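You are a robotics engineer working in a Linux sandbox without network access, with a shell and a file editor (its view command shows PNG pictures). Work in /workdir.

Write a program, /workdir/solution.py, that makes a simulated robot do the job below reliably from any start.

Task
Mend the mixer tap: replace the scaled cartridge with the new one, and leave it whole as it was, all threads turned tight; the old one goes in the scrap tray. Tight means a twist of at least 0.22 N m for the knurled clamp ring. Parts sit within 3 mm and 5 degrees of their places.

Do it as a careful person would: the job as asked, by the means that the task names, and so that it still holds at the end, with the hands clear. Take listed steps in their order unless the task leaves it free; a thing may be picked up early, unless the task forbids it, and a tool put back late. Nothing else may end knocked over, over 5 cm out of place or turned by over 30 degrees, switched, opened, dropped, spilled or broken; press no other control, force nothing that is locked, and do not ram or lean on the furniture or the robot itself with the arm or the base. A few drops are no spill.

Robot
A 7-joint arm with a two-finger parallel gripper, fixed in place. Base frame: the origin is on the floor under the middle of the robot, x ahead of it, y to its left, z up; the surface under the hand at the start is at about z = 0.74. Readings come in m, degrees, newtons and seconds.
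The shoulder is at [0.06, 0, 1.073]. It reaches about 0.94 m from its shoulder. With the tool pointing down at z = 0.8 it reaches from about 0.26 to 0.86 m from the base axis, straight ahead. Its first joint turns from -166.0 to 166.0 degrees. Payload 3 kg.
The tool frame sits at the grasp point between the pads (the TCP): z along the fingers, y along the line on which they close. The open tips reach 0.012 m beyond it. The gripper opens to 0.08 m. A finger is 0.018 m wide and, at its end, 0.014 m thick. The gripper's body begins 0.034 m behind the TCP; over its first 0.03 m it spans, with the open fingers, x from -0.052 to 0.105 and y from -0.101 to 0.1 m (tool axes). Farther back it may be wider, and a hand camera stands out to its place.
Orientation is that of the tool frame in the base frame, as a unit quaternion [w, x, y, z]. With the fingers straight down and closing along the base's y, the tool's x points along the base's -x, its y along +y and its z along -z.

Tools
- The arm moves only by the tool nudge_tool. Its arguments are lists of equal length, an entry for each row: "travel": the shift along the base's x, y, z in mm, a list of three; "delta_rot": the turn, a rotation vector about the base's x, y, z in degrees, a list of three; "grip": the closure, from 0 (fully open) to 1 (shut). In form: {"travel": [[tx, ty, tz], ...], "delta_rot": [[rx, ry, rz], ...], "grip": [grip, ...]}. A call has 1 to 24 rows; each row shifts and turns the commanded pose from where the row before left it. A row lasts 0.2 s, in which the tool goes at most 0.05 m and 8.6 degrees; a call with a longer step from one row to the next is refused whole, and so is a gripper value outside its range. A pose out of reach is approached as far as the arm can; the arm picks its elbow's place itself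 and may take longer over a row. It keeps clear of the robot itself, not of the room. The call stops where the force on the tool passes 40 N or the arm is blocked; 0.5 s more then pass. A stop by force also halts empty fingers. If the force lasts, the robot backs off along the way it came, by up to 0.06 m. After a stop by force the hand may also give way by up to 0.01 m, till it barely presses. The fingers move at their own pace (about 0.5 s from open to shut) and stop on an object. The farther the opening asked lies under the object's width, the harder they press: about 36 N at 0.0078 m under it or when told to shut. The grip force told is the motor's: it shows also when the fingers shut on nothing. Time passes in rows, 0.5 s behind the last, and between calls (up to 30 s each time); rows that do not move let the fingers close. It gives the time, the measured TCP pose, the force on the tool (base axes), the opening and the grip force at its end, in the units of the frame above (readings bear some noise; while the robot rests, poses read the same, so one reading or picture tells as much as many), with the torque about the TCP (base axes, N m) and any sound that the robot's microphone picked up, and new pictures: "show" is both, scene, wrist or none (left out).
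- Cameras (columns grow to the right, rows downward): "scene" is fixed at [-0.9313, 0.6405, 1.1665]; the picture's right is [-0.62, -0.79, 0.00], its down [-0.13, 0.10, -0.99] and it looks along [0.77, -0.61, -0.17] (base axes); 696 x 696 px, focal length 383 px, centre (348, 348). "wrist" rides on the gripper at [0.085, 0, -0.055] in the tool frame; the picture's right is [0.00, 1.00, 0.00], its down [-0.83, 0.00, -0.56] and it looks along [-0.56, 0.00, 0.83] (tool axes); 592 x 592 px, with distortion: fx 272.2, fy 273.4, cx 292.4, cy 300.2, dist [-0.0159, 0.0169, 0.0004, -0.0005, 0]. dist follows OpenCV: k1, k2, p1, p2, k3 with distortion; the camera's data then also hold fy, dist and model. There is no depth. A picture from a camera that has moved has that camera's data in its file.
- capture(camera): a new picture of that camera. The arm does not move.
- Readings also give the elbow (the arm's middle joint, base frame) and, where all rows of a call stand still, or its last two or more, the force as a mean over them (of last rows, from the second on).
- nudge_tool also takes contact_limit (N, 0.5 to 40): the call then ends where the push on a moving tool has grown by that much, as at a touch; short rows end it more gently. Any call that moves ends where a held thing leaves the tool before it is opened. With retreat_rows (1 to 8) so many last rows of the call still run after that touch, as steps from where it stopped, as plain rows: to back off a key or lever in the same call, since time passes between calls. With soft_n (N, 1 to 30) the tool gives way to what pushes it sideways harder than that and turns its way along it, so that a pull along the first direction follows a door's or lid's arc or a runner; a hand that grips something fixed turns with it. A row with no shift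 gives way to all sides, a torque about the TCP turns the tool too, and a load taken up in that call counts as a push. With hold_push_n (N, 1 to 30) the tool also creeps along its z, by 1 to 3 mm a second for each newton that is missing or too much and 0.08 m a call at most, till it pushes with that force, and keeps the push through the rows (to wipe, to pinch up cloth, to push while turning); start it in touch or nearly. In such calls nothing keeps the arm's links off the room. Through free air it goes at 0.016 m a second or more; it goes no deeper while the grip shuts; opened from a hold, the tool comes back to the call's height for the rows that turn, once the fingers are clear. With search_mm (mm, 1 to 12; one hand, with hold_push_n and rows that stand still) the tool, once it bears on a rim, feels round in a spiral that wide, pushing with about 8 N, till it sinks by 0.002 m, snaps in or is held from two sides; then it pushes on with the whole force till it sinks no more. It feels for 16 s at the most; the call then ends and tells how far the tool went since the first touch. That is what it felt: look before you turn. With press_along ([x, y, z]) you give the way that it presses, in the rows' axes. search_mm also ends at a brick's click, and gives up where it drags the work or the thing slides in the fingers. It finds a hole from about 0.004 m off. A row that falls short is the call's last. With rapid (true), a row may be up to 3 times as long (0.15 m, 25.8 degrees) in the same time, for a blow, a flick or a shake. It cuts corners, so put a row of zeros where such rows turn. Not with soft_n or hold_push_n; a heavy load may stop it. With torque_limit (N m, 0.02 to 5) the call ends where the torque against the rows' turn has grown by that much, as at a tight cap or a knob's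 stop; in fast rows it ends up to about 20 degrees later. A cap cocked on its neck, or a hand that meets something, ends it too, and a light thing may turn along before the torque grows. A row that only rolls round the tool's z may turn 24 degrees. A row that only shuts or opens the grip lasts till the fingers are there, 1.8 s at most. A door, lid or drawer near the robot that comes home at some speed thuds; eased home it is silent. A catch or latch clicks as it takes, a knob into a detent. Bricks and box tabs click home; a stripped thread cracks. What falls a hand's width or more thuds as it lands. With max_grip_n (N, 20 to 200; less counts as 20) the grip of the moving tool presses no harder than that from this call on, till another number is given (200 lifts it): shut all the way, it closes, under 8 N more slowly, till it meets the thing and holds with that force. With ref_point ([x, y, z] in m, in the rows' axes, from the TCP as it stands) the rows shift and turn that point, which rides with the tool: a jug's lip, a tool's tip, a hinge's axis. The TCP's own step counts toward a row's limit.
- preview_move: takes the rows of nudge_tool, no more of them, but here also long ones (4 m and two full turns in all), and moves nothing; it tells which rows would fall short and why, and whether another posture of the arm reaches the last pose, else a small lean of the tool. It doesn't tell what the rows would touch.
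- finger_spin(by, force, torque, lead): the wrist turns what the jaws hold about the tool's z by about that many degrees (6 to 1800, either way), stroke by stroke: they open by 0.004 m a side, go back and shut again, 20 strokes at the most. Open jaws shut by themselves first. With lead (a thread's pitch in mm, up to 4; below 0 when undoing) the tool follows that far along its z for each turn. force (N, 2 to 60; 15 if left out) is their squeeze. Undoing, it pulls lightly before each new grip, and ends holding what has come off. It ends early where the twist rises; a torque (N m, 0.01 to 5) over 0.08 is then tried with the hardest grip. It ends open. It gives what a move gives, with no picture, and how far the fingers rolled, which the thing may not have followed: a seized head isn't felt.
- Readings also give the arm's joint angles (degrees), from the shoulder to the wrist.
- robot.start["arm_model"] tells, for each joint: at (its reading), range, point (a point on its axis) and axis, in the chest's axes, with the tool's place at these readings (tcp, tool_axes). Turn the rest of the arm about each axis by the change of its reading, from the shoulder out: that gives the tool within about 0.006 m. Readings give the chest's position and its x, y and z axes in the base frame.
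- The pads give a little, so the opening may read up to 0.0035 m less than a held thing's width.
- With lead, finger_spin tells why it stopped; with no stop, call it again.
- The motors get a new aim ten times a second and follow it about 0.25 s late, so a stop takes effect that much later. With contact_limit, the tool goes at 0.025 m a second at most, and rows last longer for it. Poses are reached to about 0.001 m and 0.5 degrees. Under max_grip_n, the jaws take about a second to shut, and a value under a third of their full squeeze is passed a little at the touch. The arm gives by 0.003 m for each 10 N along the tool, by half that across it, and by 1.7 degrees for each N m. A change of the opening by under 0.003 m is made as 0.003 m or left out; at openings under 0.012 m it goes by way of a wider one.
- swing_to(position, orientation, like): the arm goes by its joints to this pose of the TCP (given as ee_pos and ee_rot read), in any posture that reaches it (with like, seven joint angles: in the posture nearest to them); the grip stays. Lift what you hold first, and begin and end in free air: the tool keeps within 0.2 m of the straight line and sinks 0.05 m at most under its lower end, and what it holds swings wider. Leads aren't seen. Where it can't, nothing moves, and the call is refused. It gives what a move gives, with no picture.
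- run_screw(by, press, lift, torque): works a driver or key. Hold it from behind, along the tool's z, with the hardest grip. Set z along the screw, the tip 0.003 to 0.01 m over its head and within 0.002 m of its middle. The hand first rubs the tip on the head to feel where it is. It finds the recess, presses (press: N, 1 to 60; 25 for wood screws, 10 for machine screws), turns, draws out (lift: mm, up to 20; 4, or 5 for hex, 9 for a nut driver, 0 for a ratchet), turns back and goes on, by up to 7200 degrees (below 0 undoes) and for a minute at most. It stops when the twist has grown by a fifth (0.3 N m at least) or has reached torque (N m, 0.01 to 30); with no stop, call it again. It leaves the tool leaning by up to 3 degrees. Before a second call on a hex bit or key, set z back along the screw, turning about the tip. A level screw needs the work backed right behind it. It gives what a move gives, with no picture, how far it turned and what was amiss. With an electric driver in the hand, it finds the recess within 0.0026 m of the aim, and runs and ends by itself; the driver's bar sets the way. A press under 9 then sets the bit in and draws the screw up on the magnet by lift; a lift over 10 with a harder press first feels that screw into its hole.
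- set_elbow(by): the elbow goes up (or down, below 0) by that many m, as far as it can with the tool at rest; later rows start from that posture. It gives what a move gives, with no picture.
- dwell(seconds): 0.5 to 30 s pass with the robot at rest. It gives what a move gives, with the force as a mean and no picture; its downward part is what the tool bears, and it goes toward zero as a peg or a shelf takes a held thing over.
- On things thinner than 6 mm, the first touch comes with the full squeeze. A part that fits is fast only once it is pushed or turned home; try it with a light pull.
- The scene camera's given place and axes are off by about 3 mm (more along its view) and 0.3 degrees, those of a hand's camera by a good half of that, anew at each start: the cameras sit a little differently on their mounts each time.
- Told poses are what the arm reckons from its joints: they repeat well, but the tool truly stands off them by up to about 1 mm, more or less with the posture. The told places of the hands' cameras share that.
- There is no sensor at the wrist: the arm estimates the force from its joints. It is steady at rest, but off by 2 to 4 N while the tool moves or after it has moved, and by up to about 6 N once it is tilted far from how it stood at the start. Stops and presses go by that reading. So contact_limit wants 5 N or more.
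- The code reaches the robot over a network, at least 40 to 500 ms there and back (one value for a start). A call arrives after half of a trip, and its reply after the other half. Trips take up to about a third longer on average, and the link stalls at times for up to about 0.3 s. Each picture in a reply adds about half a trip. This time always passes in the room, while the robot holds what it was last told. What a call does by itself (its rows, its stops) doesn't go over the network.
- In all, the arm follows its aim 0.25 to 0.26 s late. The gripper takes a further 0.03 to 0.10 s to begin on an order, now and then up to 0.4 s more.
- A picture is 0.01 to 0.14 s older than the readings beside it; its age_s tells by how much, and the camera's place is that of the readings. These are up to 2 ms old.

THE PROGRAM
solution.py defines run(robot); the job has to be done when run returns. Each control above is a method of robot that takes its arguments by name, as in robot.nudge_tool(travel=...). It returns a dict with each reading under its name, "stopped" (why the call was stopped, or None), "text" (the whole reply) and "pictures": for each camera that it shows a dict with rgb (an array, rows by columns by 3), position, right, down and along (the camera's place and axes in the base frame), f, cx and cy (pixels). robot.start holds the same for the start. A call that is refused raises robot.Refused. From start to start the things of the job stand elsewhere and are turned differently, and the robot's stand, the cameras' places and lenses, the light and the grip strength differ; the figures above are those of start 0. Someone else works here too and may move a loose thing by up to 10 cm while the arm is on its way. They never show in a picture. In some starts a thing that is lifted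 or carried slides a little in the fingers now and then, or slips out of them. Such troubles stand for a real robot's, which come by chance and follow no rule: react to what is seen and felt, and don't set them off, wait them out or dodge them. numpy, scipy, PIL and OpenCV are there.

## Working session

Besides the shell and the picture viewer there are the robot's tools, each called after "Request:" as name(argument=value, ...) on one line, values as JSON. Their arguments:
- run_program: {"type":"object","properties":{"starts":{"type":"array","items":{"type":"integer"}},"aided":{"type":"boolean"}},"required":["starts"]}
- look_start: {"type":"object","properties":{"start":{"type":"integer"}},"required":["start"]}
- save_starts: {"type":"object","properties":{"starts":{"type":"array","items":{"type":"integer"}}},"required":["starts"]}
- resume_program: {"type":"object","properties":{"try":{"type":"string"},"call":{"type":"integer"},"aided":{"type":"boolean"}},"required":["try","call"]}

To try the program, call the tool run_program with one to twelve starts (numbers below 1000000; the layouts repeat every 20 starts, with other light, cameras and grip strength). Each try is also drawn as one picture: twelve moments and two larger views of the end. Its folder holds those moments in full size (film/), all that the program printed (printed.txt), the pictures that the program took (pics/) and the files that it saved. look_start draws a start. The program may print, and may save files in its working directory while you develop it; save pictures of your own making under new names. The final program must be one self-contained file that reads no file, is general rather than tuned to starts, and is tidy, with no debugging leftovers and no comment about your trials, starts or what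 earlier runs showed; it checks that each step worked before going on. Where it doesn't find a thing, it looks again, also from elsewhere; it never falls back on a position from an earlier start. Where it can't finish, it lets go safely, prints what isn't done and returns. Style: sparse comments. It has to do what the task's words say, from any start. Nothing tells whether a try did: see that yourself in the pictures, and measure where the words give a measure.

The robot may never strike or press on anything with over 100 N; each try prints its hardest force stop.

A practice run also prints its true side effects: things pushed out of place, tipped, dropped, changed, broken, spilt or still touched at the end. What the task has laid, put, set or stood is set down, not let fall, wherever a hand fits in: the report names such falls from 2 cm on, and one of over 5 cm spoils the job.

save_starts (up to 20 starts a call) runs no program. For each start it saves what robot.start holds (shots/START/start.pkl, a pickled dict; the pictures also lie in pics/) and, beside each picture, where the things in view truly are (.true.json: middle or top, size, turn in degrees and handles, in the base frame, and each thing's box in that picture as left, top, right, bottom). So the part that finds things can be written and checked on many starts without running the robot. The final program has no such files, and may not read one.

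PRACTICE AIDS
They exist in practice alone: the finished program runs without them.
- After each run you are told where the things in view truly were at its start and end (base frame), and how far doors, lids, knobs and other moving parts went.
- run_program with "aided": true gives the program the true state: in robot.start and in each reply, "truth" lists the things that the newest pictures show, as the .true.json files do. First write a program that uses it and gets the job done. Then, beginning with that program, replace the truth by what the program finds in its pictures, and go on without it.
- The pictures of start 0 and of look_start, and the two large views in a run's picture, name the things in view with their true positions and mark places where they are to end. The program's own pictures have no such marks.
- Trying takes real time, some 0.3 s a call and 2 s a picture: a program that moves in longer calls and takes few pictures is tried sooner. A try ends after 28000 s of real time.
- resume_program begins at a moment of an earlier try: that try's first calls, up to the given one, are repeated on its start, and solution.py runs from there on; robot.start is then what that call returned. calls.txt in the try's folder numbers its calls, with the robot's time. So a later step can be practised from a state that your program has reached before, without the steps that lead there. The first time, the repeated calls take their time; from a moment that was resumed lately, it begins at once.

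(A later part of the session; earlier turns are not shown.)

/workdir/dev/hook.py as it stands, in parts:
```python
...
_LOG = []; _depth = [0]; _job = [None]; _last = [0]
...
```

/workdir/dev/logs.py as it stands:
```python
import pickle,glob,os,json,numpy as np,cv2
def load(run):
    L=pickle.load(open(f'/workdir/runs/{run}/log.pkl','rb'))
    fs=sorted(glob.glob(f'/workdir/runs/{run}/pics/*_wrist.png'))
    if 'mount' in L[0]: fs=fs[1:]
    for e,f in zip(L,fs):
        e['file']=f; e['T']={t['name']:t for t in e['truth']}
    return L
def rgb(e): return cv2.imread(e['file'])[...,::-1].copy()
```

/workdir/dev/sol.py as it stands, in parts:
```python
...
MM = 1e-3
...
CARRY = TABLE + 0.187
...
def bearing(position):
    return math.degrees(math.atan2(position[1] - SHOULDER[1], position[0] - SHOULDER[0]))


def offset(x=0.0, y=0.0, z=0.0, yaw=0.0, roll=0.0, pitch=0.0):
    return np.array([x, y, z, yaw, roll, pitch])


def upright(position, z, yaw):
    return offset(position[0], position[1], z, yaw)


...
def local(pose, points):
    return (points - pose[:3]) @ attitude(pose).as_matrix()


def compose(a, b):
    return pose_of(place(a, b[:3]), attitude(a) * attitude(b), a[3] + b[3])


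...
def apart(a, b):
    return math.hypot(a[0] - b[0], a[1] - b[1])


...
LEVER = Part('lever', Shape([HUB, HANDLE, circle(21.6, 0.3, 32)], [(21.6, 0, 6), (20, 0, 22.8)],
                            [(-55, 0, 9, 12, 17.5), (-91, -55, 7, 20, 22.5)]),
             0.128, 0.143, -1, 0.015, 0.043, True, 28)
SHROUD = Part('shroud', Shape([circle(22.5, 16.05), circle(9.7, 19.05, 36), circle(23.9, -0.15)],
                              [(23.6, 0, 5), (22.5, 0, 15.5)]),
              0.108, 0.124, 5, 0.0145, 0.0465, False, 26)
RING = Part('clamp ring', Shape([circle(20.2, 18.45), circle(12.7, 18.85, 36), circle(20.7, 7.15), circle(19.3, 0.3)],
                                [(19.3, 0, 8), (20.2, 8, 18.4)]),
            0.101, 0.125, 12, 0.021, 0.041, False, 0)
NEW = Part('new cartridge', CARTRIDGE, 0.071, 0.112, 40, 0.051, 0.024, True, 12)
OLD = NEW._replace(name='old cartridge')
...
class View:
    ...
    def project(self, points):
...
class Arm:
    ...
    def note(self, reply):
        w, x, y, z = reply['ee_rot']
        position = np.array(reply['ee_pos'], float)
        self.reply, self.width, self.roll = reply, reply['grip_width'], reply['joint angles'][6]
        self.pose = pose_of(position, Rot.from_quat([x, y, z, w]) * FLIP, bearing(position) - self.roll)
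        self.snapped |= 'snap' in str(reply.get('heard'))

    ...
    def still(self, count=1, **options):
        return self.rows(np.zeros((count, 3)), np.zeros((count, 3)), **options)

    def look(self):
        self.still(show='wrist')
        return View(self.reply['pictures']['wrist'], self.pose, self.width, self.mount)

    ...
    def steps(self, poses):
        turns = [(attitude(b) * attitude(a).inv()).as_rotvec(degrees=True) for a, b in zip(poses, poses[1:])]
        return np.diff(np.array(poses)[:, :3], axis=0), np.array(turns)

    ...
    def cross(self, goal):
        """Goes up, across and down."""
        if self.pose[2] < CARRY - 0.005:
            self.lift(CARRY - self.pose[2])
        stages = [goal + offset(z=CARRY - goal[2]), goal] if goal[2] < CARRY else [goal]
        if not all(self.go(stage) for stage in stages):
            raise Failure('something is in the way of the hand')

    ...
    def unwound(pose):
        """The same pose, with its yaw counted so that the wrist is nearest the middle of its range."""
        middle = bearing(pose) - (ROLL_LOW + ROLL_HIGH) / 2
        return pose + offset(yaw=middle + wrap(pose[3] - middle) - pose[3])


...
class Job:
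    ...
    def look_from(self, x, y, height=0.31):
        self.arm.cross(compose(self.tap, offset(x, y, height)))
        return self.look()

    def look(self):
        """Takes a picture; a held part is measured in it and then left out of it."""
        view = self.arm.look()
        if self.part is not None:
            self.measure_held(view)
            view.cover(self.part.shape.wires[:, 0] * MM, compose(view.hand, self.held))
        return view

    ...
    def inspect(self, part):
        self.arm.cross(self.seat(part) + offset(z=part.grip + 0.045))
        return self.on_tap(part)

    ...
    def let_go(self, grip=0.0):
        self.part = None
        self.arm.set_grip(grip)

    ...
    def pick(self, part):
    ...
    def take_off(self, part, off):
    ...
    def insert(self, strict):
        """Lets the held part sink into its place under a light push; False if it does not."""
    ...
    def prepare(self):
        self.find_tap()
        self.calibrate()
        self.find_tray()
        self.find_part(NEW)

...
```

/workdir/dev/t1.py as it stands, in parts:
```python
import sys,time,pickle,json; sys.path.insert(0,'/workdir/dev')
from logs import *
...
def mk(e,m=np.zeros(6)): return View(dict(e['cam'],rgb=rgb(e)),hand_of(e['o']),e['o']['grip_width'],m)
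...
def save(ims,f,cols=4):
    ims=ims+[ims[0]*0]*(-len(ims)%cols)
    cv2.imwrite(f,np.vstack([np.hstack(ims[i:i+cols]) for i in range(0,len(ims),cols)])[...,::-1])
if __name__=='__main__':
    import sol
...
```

View /tmp/a.png

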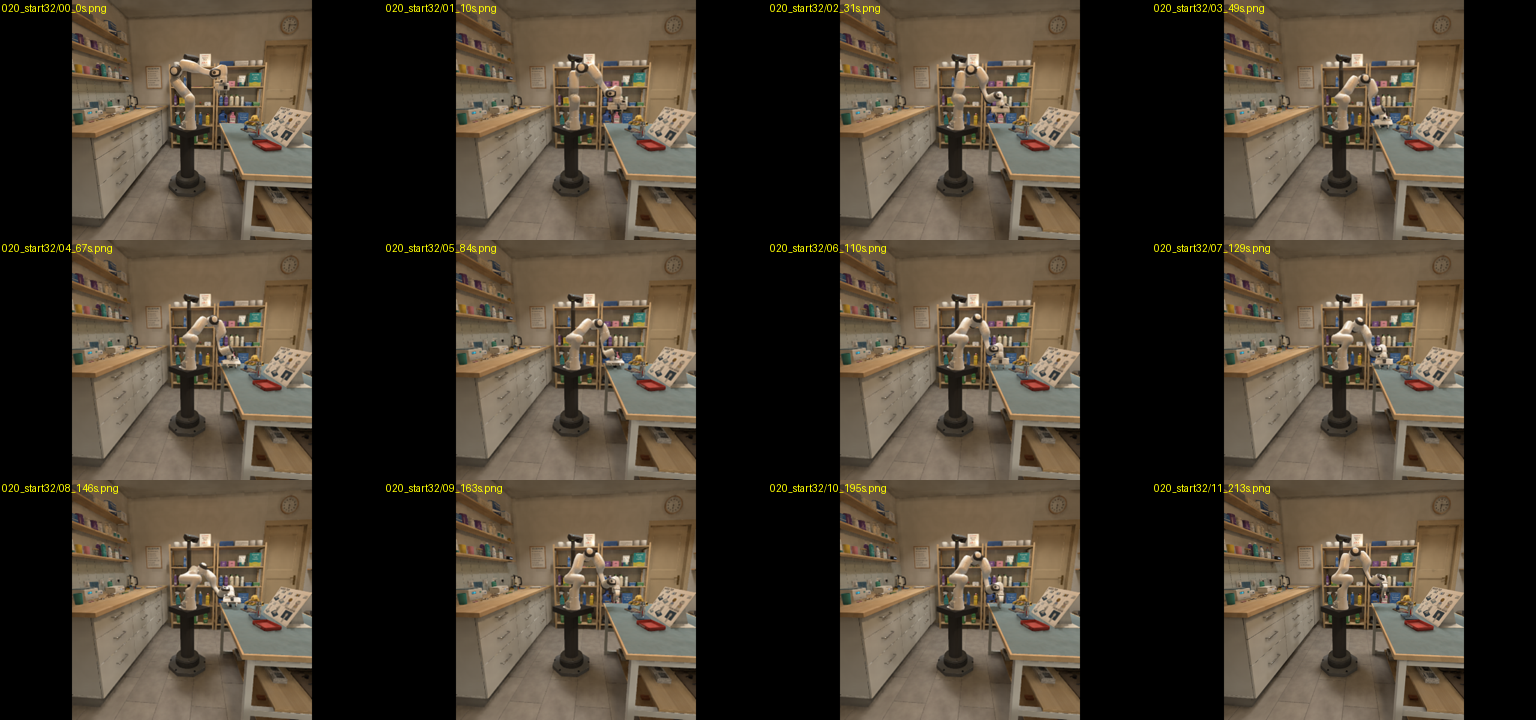

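```bash
cd /workdir; cat > dev/x2.py <<'E'

def _run0(robot):
    job = Job(robot); arm = job.arm
    rng = np.random.default_rng(int(abs(robot.start['ee_pos'][1]) * 1e5))
    job.prepare()
    NAME = {LEVER: 'mixer lever', SHROUD: 'mixer shroud', RING: 'knurled clamp ring', OLD: 'scaled cartridge', NEW: 'new cartridge'}
    def overview(tag):
        T = {}
        for y in (0.15, -0.15):
            job.look_from(-0.11, y); _LOG[-1]['tag'] = tag
            T.update({t['name']: t for t in arm.reply['truth']})
        return T
    overview('ref')
    for part in (LEVER, SHROUD, RING, OLD, NEW):
        try:
            if part is NEW:
                job.pick(NEW); goal = job.tap + offset(z=CARRY - job.tap[2])
            else:
                job.take_off(part, job.inspect(part))
                goal = compose(job.tap, offset(rng.uniform(-0.2, -0.1), rng.uniform(-0.2, 0.2), CARRY - job.tap[2], rng.uniform(-40, 40)))
            goal = arm.unwound(goal) + offset(roll=rng.uniform(-20, 20), pitch=rng.uniform(-20, 20))
            n = 10; k = int(rng.integers(2, 8))
            change = goal - arm.pose; change[3] = np.clip(change[3], -50, 50)
            travel, turns = arm.steps(np.linspace(arm.pose, arm.pose + change, n + 1))
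            job.part = None; arm.grip = 0.0
            arm.note(robot.nudge_tool(travel=(travel / MM).tolist(), delta_rot=turns.tolist(), grip=[1.0] * k + [0.0] * (n - k)))
        except Lost:
            job.let_go()
        arm.still(8)
        T = overview('over ' + part.name)
        t = T.get(NAME[part]); print('FELL', part.name, t and (np.round(local(job.tap, np.array(t['centre'])) * 1000), t['tilt']))
        if t is None: continue
        c = np.array(t['centre'])
        for roll in (90, 0, -90, -180):
            arm.cross(compose(upright(c + rng.normal(0, 0.004, 3), CARRY + 0.01, bearing(c) - roll), offset(-0.06)))
            arm.look(); _LOG[-1]['tag'] = 'close ' + part.name
        if part is not NEW and apart(c, job.tap) < 0.02 and c[2] > 0.82: break
    _pk.dump(_LOG, open('log.pkl', 'wb'))
E
cat dev/sol.py dev/hook.py dev/x2.py > solution.py; python3 -c "import solution"
```

```text
(no output)
```

Request:
run_program(starts=[20,21,22,23,24,25,26,27,28,29,30,31], aided=true)

```text
start 20: the program ran to its end; ended at 308 s after 167 calls; force stops 0; side effects: bt old was dropped, not set down; bt lever was dropped, not set down; bt ring was dropped, not set down; bt new was dropped, not set down; picture: runs/021_start20/film.png
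truly, at the start (base frame, m): new cartridge middle [0.387, 0.384, 0.774], turned 45.0 degrees; mixer shroud middle [0.652, 0.32, 0.858], turned -45.0 degrees; mixer lever middle [0.627, 0.295, 0.883], turned -45.0 degrees; scrap tray top [0.807, 0.099, 0.744], turned -54.0 degrees; spare parts tray middle [0.479, 0.482, 0.745], turned -42.0 degrees
truly, at the end (base frame, m): new cartridge middle [0.424, 0.38, 0.774], turned -116.0 degrees; knurled clamp ring middle [0.526, 0.28, 0.75], turned -83.0 degrees; mixer shroud middle [0.577, 0.226, 0.749], turned 63.0 degrees; mixer lever middle [0.407, 0.238, 0.755], turned 60.0 degrees; scaled cartridge middle [0.598, 0.407, 0.757], turned 144.0 degrees; scrap tray top [0.807, 0.099, 0.744], turned -54.0 degrees; spare parts tray middle [0.479, 0.482, 0.745], turned -42.0 degrees; mixer tap body middle [0.633, 0.301, 0.794], turned -45.0 degrees; mixer tap leaflet middle [0.782, 0.511, 0.873], turned -61.0 degrees; yellow pyjama top middle [0.367, 0.797, 0.775], its own corners (two of the hem, then the upper outer ends) [[0.315, 0.747, 0.742], [0.355, 0.789, 0.741], [0.459, 0.763, 0.744], [0.278, 0.796, 0.741]], the middle of its top edge [0.451, 0.853, 0.742], 19% lying open

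start 21: the program ran to its end; ended at 352 s after 169 calls; force stops 0; side effects: bt old was dropped, not set down; bt lever was dropped, not set down; bt new was dropped, not set down; bt ring was dropped, not set down; picture: runs/021_start21/film.png
truly, at the start (base frame, m): new cartridge middle [0.057, 0.608, 0.778], turned -30.0 degrees; mixer shroud middle [0.285, 0.687, 0.858], turned 0.0 degrees; mixer lever middle [0.285, 0.652, 0.883], turned 0.0 degrees; scrap tray top [0.506, 0.678, 0.744], turned -25.0 degrees
truly, at the end (base frame, m): new cartridge middle [0.133, 0.556, 0.774], turned 12.0 degrees; knurled clamp ring middle [0.122, 0.663, 0.761], turned 11.0 degrees; mixer shroud middle [0.309, 0.49, 0.76], turned 43.0 degrees; mixer lever middle [0.349, 0.554, 0.755], turned -17.0 degrees; scaled cartridge middle [0.088, 0.521, 0.758], turned 161.0 degrees; spare parts tray middle [0.024, 0.606, 0.745], turned -11.0 degrees; mixer tap body middle [0.285, 0.661, 0.794], turned 0.0 degrees; mixer tap leaflet middle [0.248, 0.914, 0.873], turned 8.0 degrees; scrap tray middle [0.506, 0.678, 0.755], turned -25.0 degrees

start 22: the program ran to its end; ended at 341 s after 167 calls; force stops 0; side effects: bt old was dropped, not set down; bt lever was dropped, not set down; bt ring was dropped, not set down; bt new was dropped, not set down; picture: runs/021_start22/film.png
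truly, at the start (base frame, m): new cartridge middle [0.434, 0.491, 0.778], turned -156.0 degrees; mixer shroud middle [0.617, 0.355, 0.858], turned -45.0 degrees; mixer lever middle [0.592, 0.33, 0.883], turned -45.0 degrees; scrap tray top [0.777, 0.141, 0.744], turned -14.0 degrees
truly, at the end (base frame, m): new cartridge middle [0.534, 0.5, 0.757], turned 107.0 degrees; knurled clamp ring middle [0.618, 0.226, 0.759], turned -155.0 degrees; mixer shroud middle [0.59, 0.212, 0.749], turned -48.0 degrees; mixer lever middle [0.356, 0.323, 0.755], turned -9.0 degrees; scaled cartridge middle [0.594, 0.406, 0.775], turned -36.0 degrees; scrap tray top [0.777, 0.141, 0.744], turned -14.0 degrees; mixer tap leaflet middle [0.746, 0.551, 0.873], turned -55.0 degrees; mixer tap body middle [0.598, 0.336, 0.794], turned -45.0 degrees; spare parts tray middle [0.407, 0.497, 0.745], turned -64.0 degrees; yellow pyjama top middle [0.332, 0.833, 0.775], its own corners (two of the hem, then the upper outer ends) [[0.28, 0.783, 0.742], [0.32, 0.825, 0.741], [0.424, 0.798, 0.744], [0.243, 0.832, 0.741]], the middle of its top edge [0.416, 0.888, 0.742], 19% lying open

start 23: the program ran to its end; ended at 297 s after 159 calls; force stops 0; side effects: bt old on the floor; bt old was dropped, not set down; bt ring was dropped, not set down; bt new was dropped, not set down; bt lever was dropped, not set down; picture: runs/021_start23/film.png
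truly, at the start (base frame, m): new cartridge middle [0.435, 0.377, 0.778], turned 116.0 degrees; mixer shroud middle [0.652, 0.249, 0.858], turned -45.0 degrees; mixer lever middle [0.627, 0.224, 0.883], turned -45.0 degrees; scrap tray top [0.8, 0.04, 0.744], turned -21.0 degrees; spare parts tray middle [0.422, 0.347, 0.745], turned -70.0 degrees
truly, at the end (base frame, m): new cartridge middle [0.587, 0.378, 0.757], turned -171.0 degrees; knurled clamp ring middle [0.586, 0.121, 0.75], turned 158.0 degrees; mixer shroud middle [0.528, 0.296, 0.749], turned 48.0 degrees; mixer lever middle [0.662, 0.058, 0.757], turned -23.0 degrees; scaled cartridge middle [0.53, -0.064, 0.017], turned 128.0 degrees; mixer tap body middle [0.633, 0.23, 0.794], turned -45.0 degrees; mixer tap leaflet middle [0.857, 0.376, 0.873], turned -47.0 degrees; spare parts tray middle [0.422, 0.347, 0.745], turned -70.0 degrees

start 24: the program ran to its end; ended at 358 s after 175 calls; force stops 0; side effects: bt old was dropped, not set down; bt lever was dropped, not set down; bt new was dropped, not set down; bt ring was dropped, not set down; picture: runs/021_start24/film.png
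truly, at the start (base frame, m): new cartridge middle [0.025, 0.396, 0.774], turned 131.0 degrees; mixer shroud middle [0.335, 0.537, 0.858], turned 0.0 degrees; mixer lever middle [0.335, 0.502, 0.883], turned 0.0 degrees; scrap tray top [0.582, 0.482, 0.744], turned -28.0 degrees; spare parts tray middle [0.073, 0.506, 0.745], turned 17.0 degrees; mixer tap body middle [0.335, 0.51, 0.794], turned 0.0 degrees
truly, at the end (base frame, m): new cartridge middle [0.167, 0.473, 0.77], turned 102.0 degrees; knurled clamp ring middle [0.187, 0.466, 0.749], turned -2.0 degrees; mixer shroud middle [0.519, 0.283, 0.749], turned -64.0 degrees; mixer lever middle [0.377, 0.394, 0.755], turned 13.0 degrees; scaled cartridge middle [0.471, 0.443, 0.757], turned 69.0 degrees; scrap tray top [0.582, 0.482, 0.744], turned -28.0 degrees; spare parts tray middle [0.073, 0.506, 0.745], turned 17.0 degrees; mixer tap body middle [0.335, 0.51, 0.794], turned 0.0 degrees; mixer tap leaflet middle [0.39, 0.749, 0.873], turned 6.0 degrees; yellow pyjama top middle [-0.204, 0.673, 0.775], its own corners (two of the hem, then the upper outer ends) [[-0.205, 0.601, 0.742], [-0.206, 0.659, 0.741], [-0.114, 0.714, 0.744], [-0.266, 0.61, 0.741]], the middle of its top edge [-0.184, 0.772, 0.742], 19% lying open; scrap tray middle [0.582, 0.482, 0.755], turned -28.0 degrees

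start 25: the program ran to its end; ended at 308 s after 167 calls; force stops 0; side effects: bt old was dropped, not set down; bt ring was dropped, not set down; bt new was dropped, not set down; bt lever was dropped, not set down; picture: runs/021_start25/film.png
truly, at the start (base frame, m): new cartridge middle [0.363, -0.316, 0.778], turned 166.0 degrees; mixer shroud middle [0.214, -0.617, 0.858], turned -135.0 degrees; mixer lever middle [0.189, -0.592, 0.883], turned -135.0 degrees; scrap tray top [0.004, -0.722, 0.744], turned -110.0 degrees
truly, at the end (base frame, m): new cartridge middle [0.396, -0.474, 0.757], turned 102.0 degrees; knurled clamp ring middle [0.417, -0.347, 0.761], turned -28.0 degrees; mixer shroud middle [0.117, -0.626, 0.76], turned 45.0 degrees; mixer lever middle [0.026, -0.624, 0.756], turned -118.0 degrees; scaled cartridge middle [0.052, -0.417, 0.759], turned -131.0 degrees; scrap tray top [0.004, -0.722, 0.744], turned -110.0 degrees; spare parts tray middle [0.327, -0.344, 0.745], turned -159.0 degrees; mixer tap leaflet middle [0.364, -0.783, 0.873], turned -143.0 degrees; mixer tap body middle [0.195, -0.598, 0.794], turned -135.0 degrees; yellow pyjama top middle [0.691, -0.332, 0.775], its own corners (two of the hem, then the upper outer ends) [[0.641, -0.28, 0.742], [0.683, -0.32, 0.741], [0.657, -0.424, 0.744], [0.69, -0.243, 0.741]], the middle of its top edge [0.747, -0.416, 0.742], 19% lying open

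start 26: the program ran to its end; ended at 394 s after 175 calls; force stops 0; side effects: bt old was dropped, not set down; bt ring was dropped, not set down; bt lever was dropped, not set down; bt new was dropped, not set down; picture: runs/021_start26/film.png
truly, at the start (base frame, m): new cartridge middle [0.419, 0.265, 0.778], turned 136.0 degrees; mixer shroud middle [0.687, 0.143, 0.858], turned -45.0 degrees; mixer lever middle [0.663, 0.118, 0.883], turned -45.0 degrees; scrap tray top [0.8, -0.061, 0.744], turned -48.0 degrees
truly, at the end (base frame, m): new cartridge middle [0.551, 0.314, 0.757], turned 143.0 degrees; knurled clamp ring middle [0.691, 0.068, 0.766], turned 89.0 degrees; mixer shroud middle [0.586, 0.155, 0.759], turned -158.0 degrees; mixer lever middle [0.632, -0.014, 0.752], turned -111.0 degrees; scaled cartridge middle [0.734, 0.019, 0.757], turned 132.0 degrees; scrap tray top [0.8, -0.061, 0.744], turned -48.0 degrees; spare parts tray middle [0.456, 0.27, 0.745], turned -71.0 degrees; mixer tap body middle [0.669, 0.124, 0.794], turned -45.0 degrees; mixer tap leaflet middle [0.867, 0.251, 0.873], turned -35.0 degrees; yellow pyjama top middle [0.402, 0.621, 0.775], its own corners (two of the hem, then the upper outer ends) [[0.35, 0.57, 0.742], [0.391, 0.612, 0.741], [0.494, 0.586, 0.744], [0.313, 0.62, 0.741]], the middle of its top edge [0.486, 0.676, 0.742], 19% lying open

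start 27: the program ran to its end; ended at 353 s after 159 calls; force stops 0; side effects: bt ring on the floor; bt old was dropped, not set down; bt new was dropped, not set down; bt ring was dropped, not set down; bt lever was dropped, not set down; picture: runs/021_start27/film.png
truly, at the start (base frame, m): new cartridge middle [0.305, 0.477, 0.774], turned 35.0 degrees; mixer shroud middle [0.617, 0.284, 0.858], turned -45.0 degrees; mixer lever middle [0.592, 0.26, 0.883], turned -45.0 degrees; scrap tray top [0.715, 0.028, 0.744], turned -61.0 degrees
truly, at the end (base frame, m): new cartridge middle [0.438, 0.266, 0.758], turned -162.0 degrees; mixer shroud middle [0.546, 0.291, 0.765], turned -53.0 degrees; mixer lever middle [0.578, 0.171, 0.753], turned -59.0 degrees; scaled cartridge middle [0.661, 0.191, 0.758], turned -42.0 degrees; scrap tray top [0.715, 0.028, 0.744], turned -61.0 degrees; mixer tap body middle [0.598, 0.266, 0.794], turned -45.0 degrees; spare parts tray middle [0.396, 0.4, 0.745], turned -44.0 degrees; mixer tap leaflet middle [0.782, 0.445, 0.873], turned -61.0 degrees; scrap tray middle [0.715, 0.028, 0.755], turned -61.0 degrees

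start 28: the program ran to its end; ended at 285 s after 142 calls; force stops 0; side effects: none; picture: runs/021_start28/film.png
truly, at the start (base frame, m): new cartridge middle [0.419, 0.322, 0.778], turned -156.0 degrees; mixer shroud middle [0.652, 0.178, 0.858], turned -45.0 degrees; mixer lever middle [0.627, 0.153, 0.883], turned -45.0 degrees; scrap tray top [0.786, -0.058, 0.744], turned -21.0 degrees; spare parts tray middle [0.458, 0.344, 0.745], turned -35.0 degrees; mixer tap body middle [0.633, 0.159, 0.794], turned -45.0 degrees
truly, at the end (base frame, m): knurled clamp ring middle [0.506, 0.21, 0.761], turned 78.0 degrees; mixer shroud middle [0.559, 0.006, 0.749], turned 91.0 degrees; mixer lever middle [0.671, -0.039, 0.752], turned 159.0 degrees; scaled cartridge middle [0.644, 0.178, 0.868], turned -48.0 degrees; scrap tray top [0.788, -0.06, 0.744], turned -22.0 degrees; mixer tap body middle [0.633, 0.159, 0.794], turned -45.0 degrees; mixer tap leaflet middle [0.818, 0.342, 0.873], turned -36.0 degrees; scrap tray middle [0.788, -0.06, 0.755], turned -22.0 degrees; spare parts tray middle [0.458, 0.344, 0.745], turned -35.0 degrees

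start 29: the program ran to its end; ended at 292 s after 159 calls; force stops 0; side effects: bt old was dropped, not set down; bt new was dropped, not set down; bt ring was dropped, not set down; picture: runs/021_start29/film.png
truly, at the start (base frame, m): new cartridge middle [0.434, 0.371, 0.774], turned -65.0 degrees; mixer shroud middle [0.758, 0.214, 0.858], turned -45.0 degrees; mixer lever middle [0.733, 0.189, 0.883], turned -45.0 degrees; scrap tray top [0.937, 0.015, 0.744], turned -42.0 degrees; spare parts tray middle [0.548, 0.312, 0.745], turned -30.0 degrees
truly, at the end (base frame, m): new cartridge middle [0.691, 0.464, 0.757], turned 101.0 degrees; knurled clamp ring middle [0.583, 0.22, 0.756], turned -67.0 degrees; mixer shroud middle [0.54, 0.197, 0.749], turned -152.0 degrees; mixer lever middle [0.521, 0.338, 0.759], turned 125.0 degrees; scaled cartridge middle [0.681, 0.161, 0.76], turned -47.0 degrees; scrap tray top [0.937, 0.015, 0.744], turned -42.0 degrees; mixer tap leaflet middle [0.954, 0.329, 0.873], turned -55.0 degrees; mixer tap body middle [0.739, 0.195, 0.794], turned -45.0 degrees; spare parts tray middle [0.548, 0.312, 0.745], turned -30.0 degrees; yellow pyjama top middle [0.473, 0.691, 0.775], its own corners (two of the hem, then the upper outer ends) [[0.421, 0.641, 0.742], [0.462, 0.683, 0.741], [0.565, 0.657, 0.744], [0.384, 0.69, 0.741]], the middle of its top edge [0.557, 0.747, 0.742], 19% lying open

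start 30: the program ran to its end; ended at 362 s after 167 calls; force stops 0; side effects: bt old was dropped, not set down; bt lever was dropped, not set down; bt new was dropped, not set down; bt ring was dropped, not set down; picture: runs/021_start30/film.png
truly, at the start (base frame, m): new cartridge middle [0.404, 0.336, 0.778], turned 136.0 degrees; mixer shroud middle [0.652, 0.178, 0.858], turned -45.0 degrees; mixer lever middle [0.627, 0.153, 0.883], turned -45.0 degrees; scrap tray top [0.771, -0.085, 0.744], turned -58.0 degrees; yellow pyjama top middle [0.367, 0.656, 0.775], its own corners (two of the hem, then the upper outer ends) [[0.315, 0.606, 0.742], [0.355, 0.648, 0.741], [0.459, 0.621, 0.744], [0.278, 0.655, 0.741]], the middle of its top edge [0.451, 0.712, 0.742], 19% lying open
truly, at the end (base frame, m): new cartridge middle [0.614, 0.273, 0.757], turned -41.0 degrees; knurled clamp ring middle [0.642, -0.069, 0.75], turned 80.0 degrees; mixer shroud middle [0.443, 0.156, 0.749], turned -143.0 degrees; mixer lever middle [0.502, 0.133, 0.755], turned -7.0 degrees; scaled cartridge middle [0.506, 0.214, 0.757], turned -57.0 degrees; scrap tray top [0.771, -0.085, 0.744], turned -58.0 degrees; mixer tap leaflet middle [0.844, 0.283, 0.873], turned -43.0 degrees; mixer tap body middle [0.633, 0.159, 0.794], turned -45.0 degrees; spare parts tray middle [0.421, 0.299, 0.745], turned -54.0 degrees; scrap tray middle [0.771, -0.085, 0.755], turned -58.0 degrees

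start 31: the program ran to its end; ended at 347 s after 171 calls; force stops 0; side effects: bt old was dropped, not set down; bt new was dropped, not set down; bt lever was dropped, not set down; bt ring was dropped, not set down; picture: runs/021_start31/film.png
truly, at the start (base frame, m): new cartridge middle [0.445, 0.293, 0.778], turned -40.0 degrees; mixer shroud middle [0.652, 0.178, 0.858], turned -45.0 degrees; mixer lever middle [0.627, 0.153, 0.883], turned -45.0 degrees; scrap tray top [0.81, -0.054, 0.744], turned -18.0 degrees; spare parts tray middle [0.424, 0.26, 0.745], turned -53.0 degrees; yellow pyjama top middle [0.367, 0.656, 0.775], its own corners (two of the hem, then the upper outer ends) [[0.315, 0.606, 0.742], [0.355, 0.648, 0.741], [0.459, 0.621, 0.744], [0.278, 0.655, 0.741]], the middle of its top edge [0.451, 0.712, 0.742], 19% lying open
truly, at the end (base frame, m): new cartridge middle [0.617, 0.313, 0.757], turned 66.0 degrees; knurled clamp ring middle [0.693, 0.084, 0.75], turned -159.0 degrees; mixer shroud middle [0.601, 0.098, 0.749], turned 118.0 degrees; mixer lever middle [0.555, 0.13, 0.751], turned 1.0 degrees; scaled cartridge middle [0.637, 0.362, 0.758], turned -118.0 degrees; scrap tray top [0.81, -0.054, 0.744], turned -18.0 degrees; mixer tap leaflet middle [0.8, 0.353, 0.873], turned -49.0 degrees; mixer tap body middle [0.633, 0.16, 0.794], turned -45.0 degrees; spare parts tray middle [0.424, 0.26, 0.745], turned -53.0 degrees
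```

```bash
cd /workdir; for s in 20 21 22 23 24 25 26 27 28 29 30 31; do echo "-- $s"; grep -h "FELL\|left the tool" runs/021_start$s/printed.txt | cut -c1-150; done
```

```text
-- 20
FELL lever (array([-231.,  116.,   15.]), 0)
FELL shroud (array([-119.,  -13.,    9.]), 180)
FELL clamp ring (array([-117.,   62.,   10.]), 0)
FELL old cartridge (array([-45., 153.,  18.]), 90)
FELL new cartridge (array([-118.,  204.,   34.]), 0)
-- 21
FELL lever (array([-132.,  -63.,   14.]), 0)
FELL shroud (array([-196.,  -24.,   19.]), 137)
FELL clamp ring (array([-28., 166.,  20.]), 78)
FELL old cartridge (array([-166.,  197.,   17.]), 90)
FELL new cartridge (array([-131.,  152.,   33.]), 0)
-- 22
FELL lever (array([-207.,  162.,   15.]), 0)
FELL shroud (array([-107.,  -79.,    9.]), 0)
FELL clamp ring (array([-90., -92.,  19.]), 38)
FELL old cartridge (array([20., 52., 35.]), 90)
FELL new cartridge (array([ 45., 161.,  17.]), 90)
-- 23
FELL lever (array([-127., -142.,   17.]), 90)
FELL shroud (array([-52., 121.,   9.]), 180)
FELL clamp ring (array([-136.,  -43.,   10.]), 0)
FELL old cartridge None
FELL new cartridge (array([ 46., 138.,  17.]), 90)
-- 24
FELL lever (array([-142.,  -41.,   15.]), 0)
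FELL shroud (array([-253., -182.,    9.]), 0)
FELL clamp ring (array([-71., 150.,   9.]), 180)
FELL old cartridge (array([ -93., -134.,   17.]), 90)
FELL new cartridge (array([-63., 170.,  30.]), 88)
-- 25
FELL lever (array([-127., -137.,   16.]), 51)
FELL shroud (array([-60., -75.,  20.]), 139)
FELL clamp ring (array([-45., 335.,  21.]), 90)
FELL old cartridge (array([-255.,   28.,   19.]), 90)
FELL new cartridge (array([ 29., 230.,  17.]), 90)
-- 26
FELL lever (array([-149.,  -74.,   12.]), 177)
FELL shroud (array([-62.,  79.,  19.]), 143)
FELL clamp ring (array([-51., -58.,  26.]), 0)
FELL old cartridge (array([ -55., -122.,   17.]), 90)
FELL new cartridge (array([ 25., 216.,  17.]), 90)
-- 27
FELL lever (array([-107.,  -52.,   13.]), 23)
FELL shroud (array([-46.,  55.,  25.]), 0)
FELL clamp ring None
FELL old cartridge (array([-35., -98.,  18.]), 90)
FELL new cartridge (array([-140.,  113.,   18.]), 90)
-- 28
FELL lever (array([-140., -167.,   12.]), 177)
FELL shroud (array([-188.,  -56.,    9.]), 180)
FELL clamp ring (array([-80., 126.,  21.]), 90)
 256.9  ! stopped in row 1: the held thing left the tool; the commanded pose is  None  [652.6 178.6 926.9 y45.4 0.0 -0.1] [-1.3, 0.1, -1.2]
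FELL old cartridge (array([ -6.,   6., 128.]), 18)
-- 29
FELL lever (array([-79., 255.,  19.]), 173)
FELL shroud (array([-158.,  138.,    9.]), 180)
FELL clamp ring (array([-118.,  129.,   16.]), 21)
FELL old cartridge (array([-90.,  17.,  20.]), 87)
FELL new cartridge (array([131., 225.,  17.]), 90)
-- 30
FELL lever (array([-139.,   74.,   15.]), 0)
FELL shroud (array([-164.,  132.,    9.]), 180)
FELL clamp ring (array([-182., -169.,   10.]), 0)
FELL old cartridge (array([-78., 128.,  17.]), 90)
FELL new cartridge (array([40., 94., 17.]), 90)
-- 31
FELL lever (array([-103.,   35.,   11.]), 26)
FELL shroud (array([-93., -20.,   9.]), 180)
FELL clamp ring (array([-39., -95.,  10.]), 0)
FELL old cartridge (array([118., 139.,  18.]), 90)
FELL new cartridge (array([ 71., 120.,  17.]), 90)
```

```bash
cd /workdir; cat > dev/f0.py <<'E'
import sys; sys.path.insert(0,'/workdir/dev')
from t1 import *
PARTS={p.name:p for p in (LEVER,SHROUD,RING,OLD,NEW)}
def cases(runs=range(20,32)):
    for s in runs:
        L=load(f'021_start{s}'); ref=[e for e in L if e['tag']=='ref']
        for n,p in PARTS.items():
            over=[e for e in L if e['tag']=='over '+n]; close=[e for e in L if e['tag']=='close '+n]
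            if not close: continue
            T={}
            for e in over+close: T.update(e['T'])
            yield dict(s=s,part=p,ref=ref,over=over,close=close,t=T[NAME[n]],T=T,tap=close[0]['tap'],tray=close[0]['tray'],mount=close[0]['mount'])
def crop(v,c,half=0.045,size=220,label=''):
    uv=v.project(np.array(c)); h=half*v.focal[0]/((c-v.eye)@v.axes[2]); k=size/2/h
    M=np.array([[k,0,size/2-k*uv[0]],[0,k,size/2-k*uv[1]]]); im=cv2.warpAffine(v.picture['rgb'],M,(size,size),flags=cv2.INTER_CUBIC)
    cv2.putText(im,label,(3,14),0,0.45,(255,255,0),1); return im,M
if __name__=='__main__':
    names=sys.argv[1].split(','); ims=[]
    for c in cases():
        if c['part'].name.split()[0] in names:
            for e in c['close']: ims.append(crop(mk(e,c['mount']),np.array(c['t']['centre']),0.075 if c['part'] is LEVER else 0.05,label='%d t%d'%(c['s'],c['t']['tilt']))[0])
    save(ims,'/tmp/a.png',8)
E
python3 dev/f0.py lever; cp /tmp/a.png /tmp/b.png; python3 dev/f0.py shroud
```

```text
(no output)
```

View /tmp/b.png

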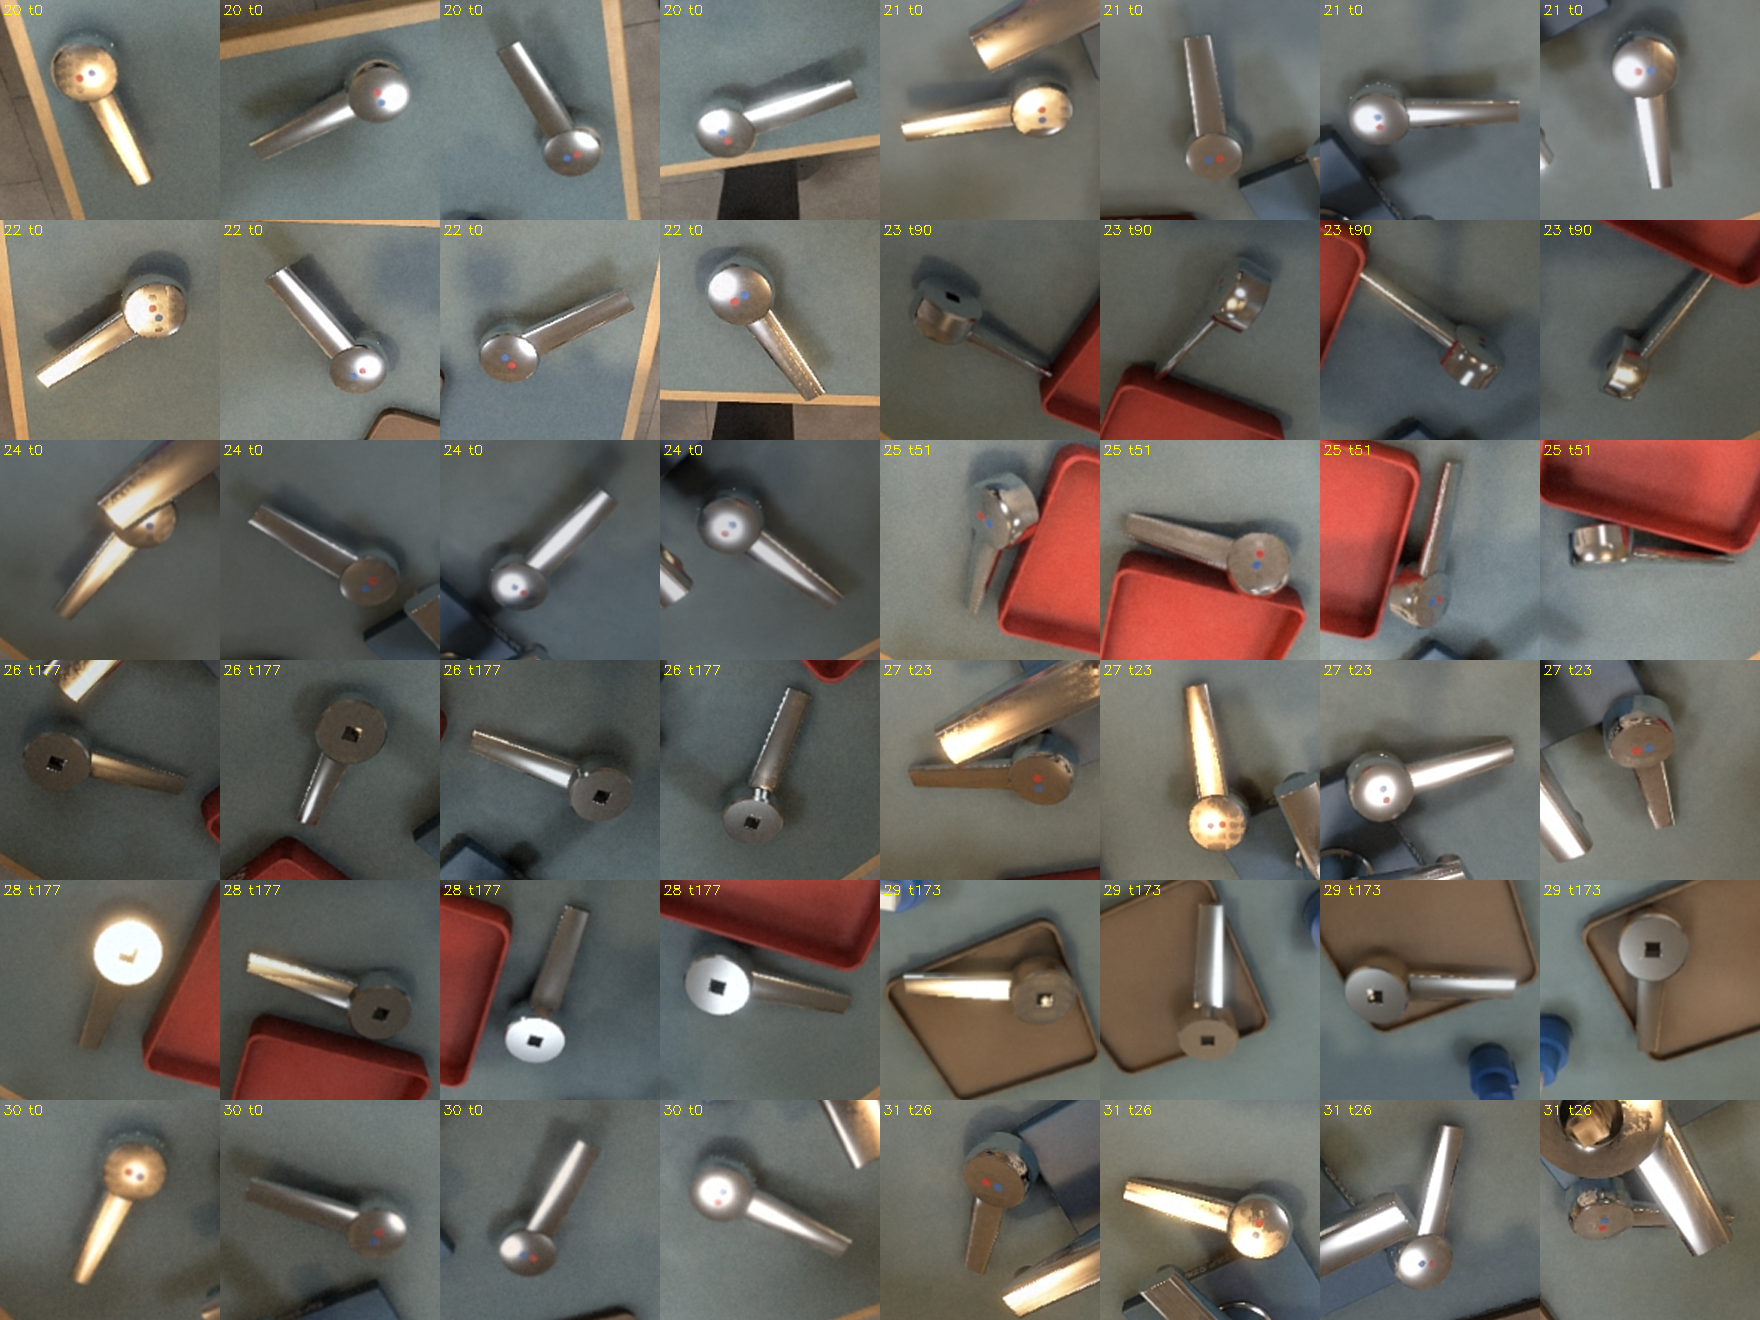

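View /tmp/a.png

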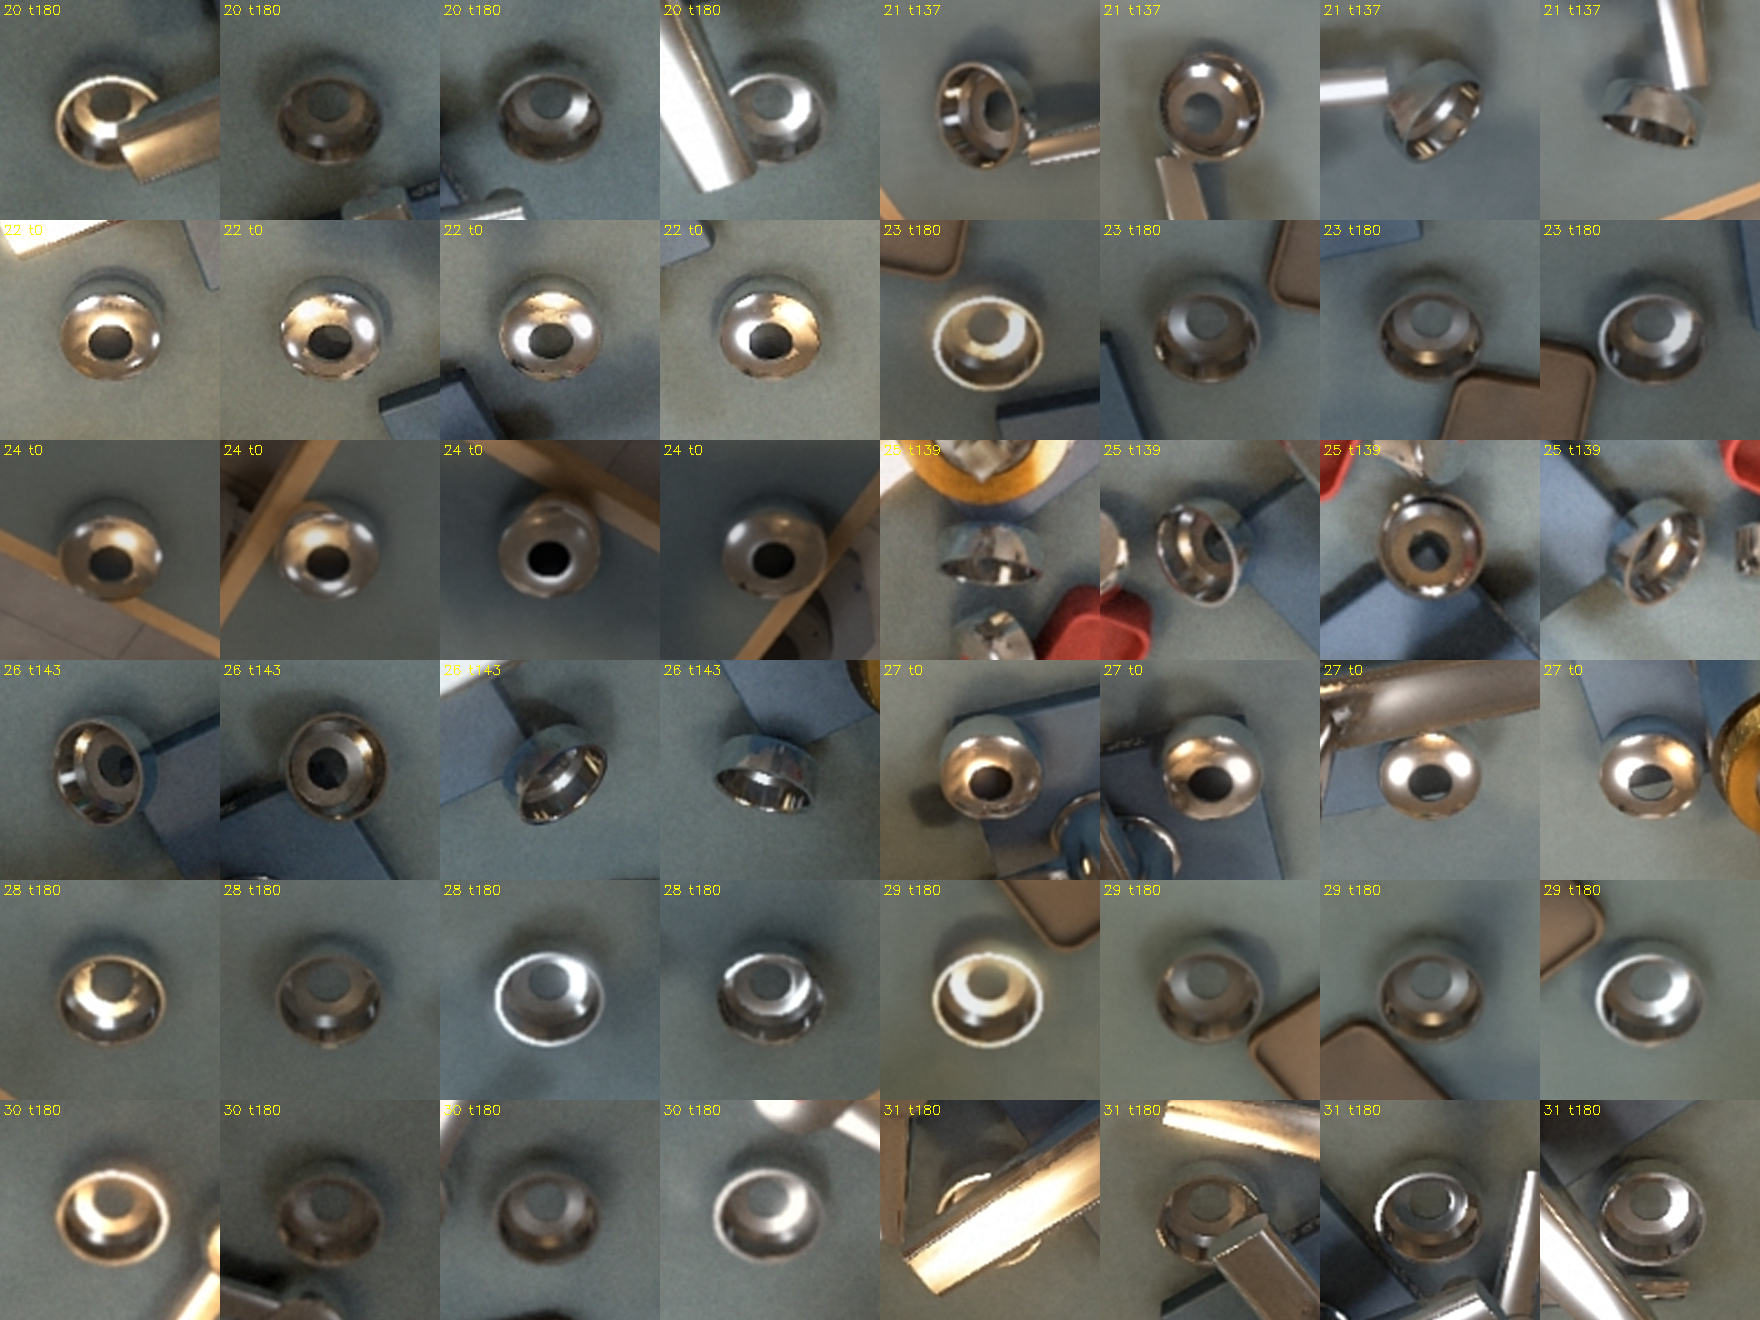

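```bash
cd /workdir; python3 dev/f0.py clamp; cp /tmp/a.png /tmp/b.png; python3 dev/f0.py old,new; python3 -c "
from PIL import Image
i=Image.open('/tmp/a.png'); i.crop((0,0,1760,1320)).save('/tmp/a.png')"
```

```text
(no output)
```

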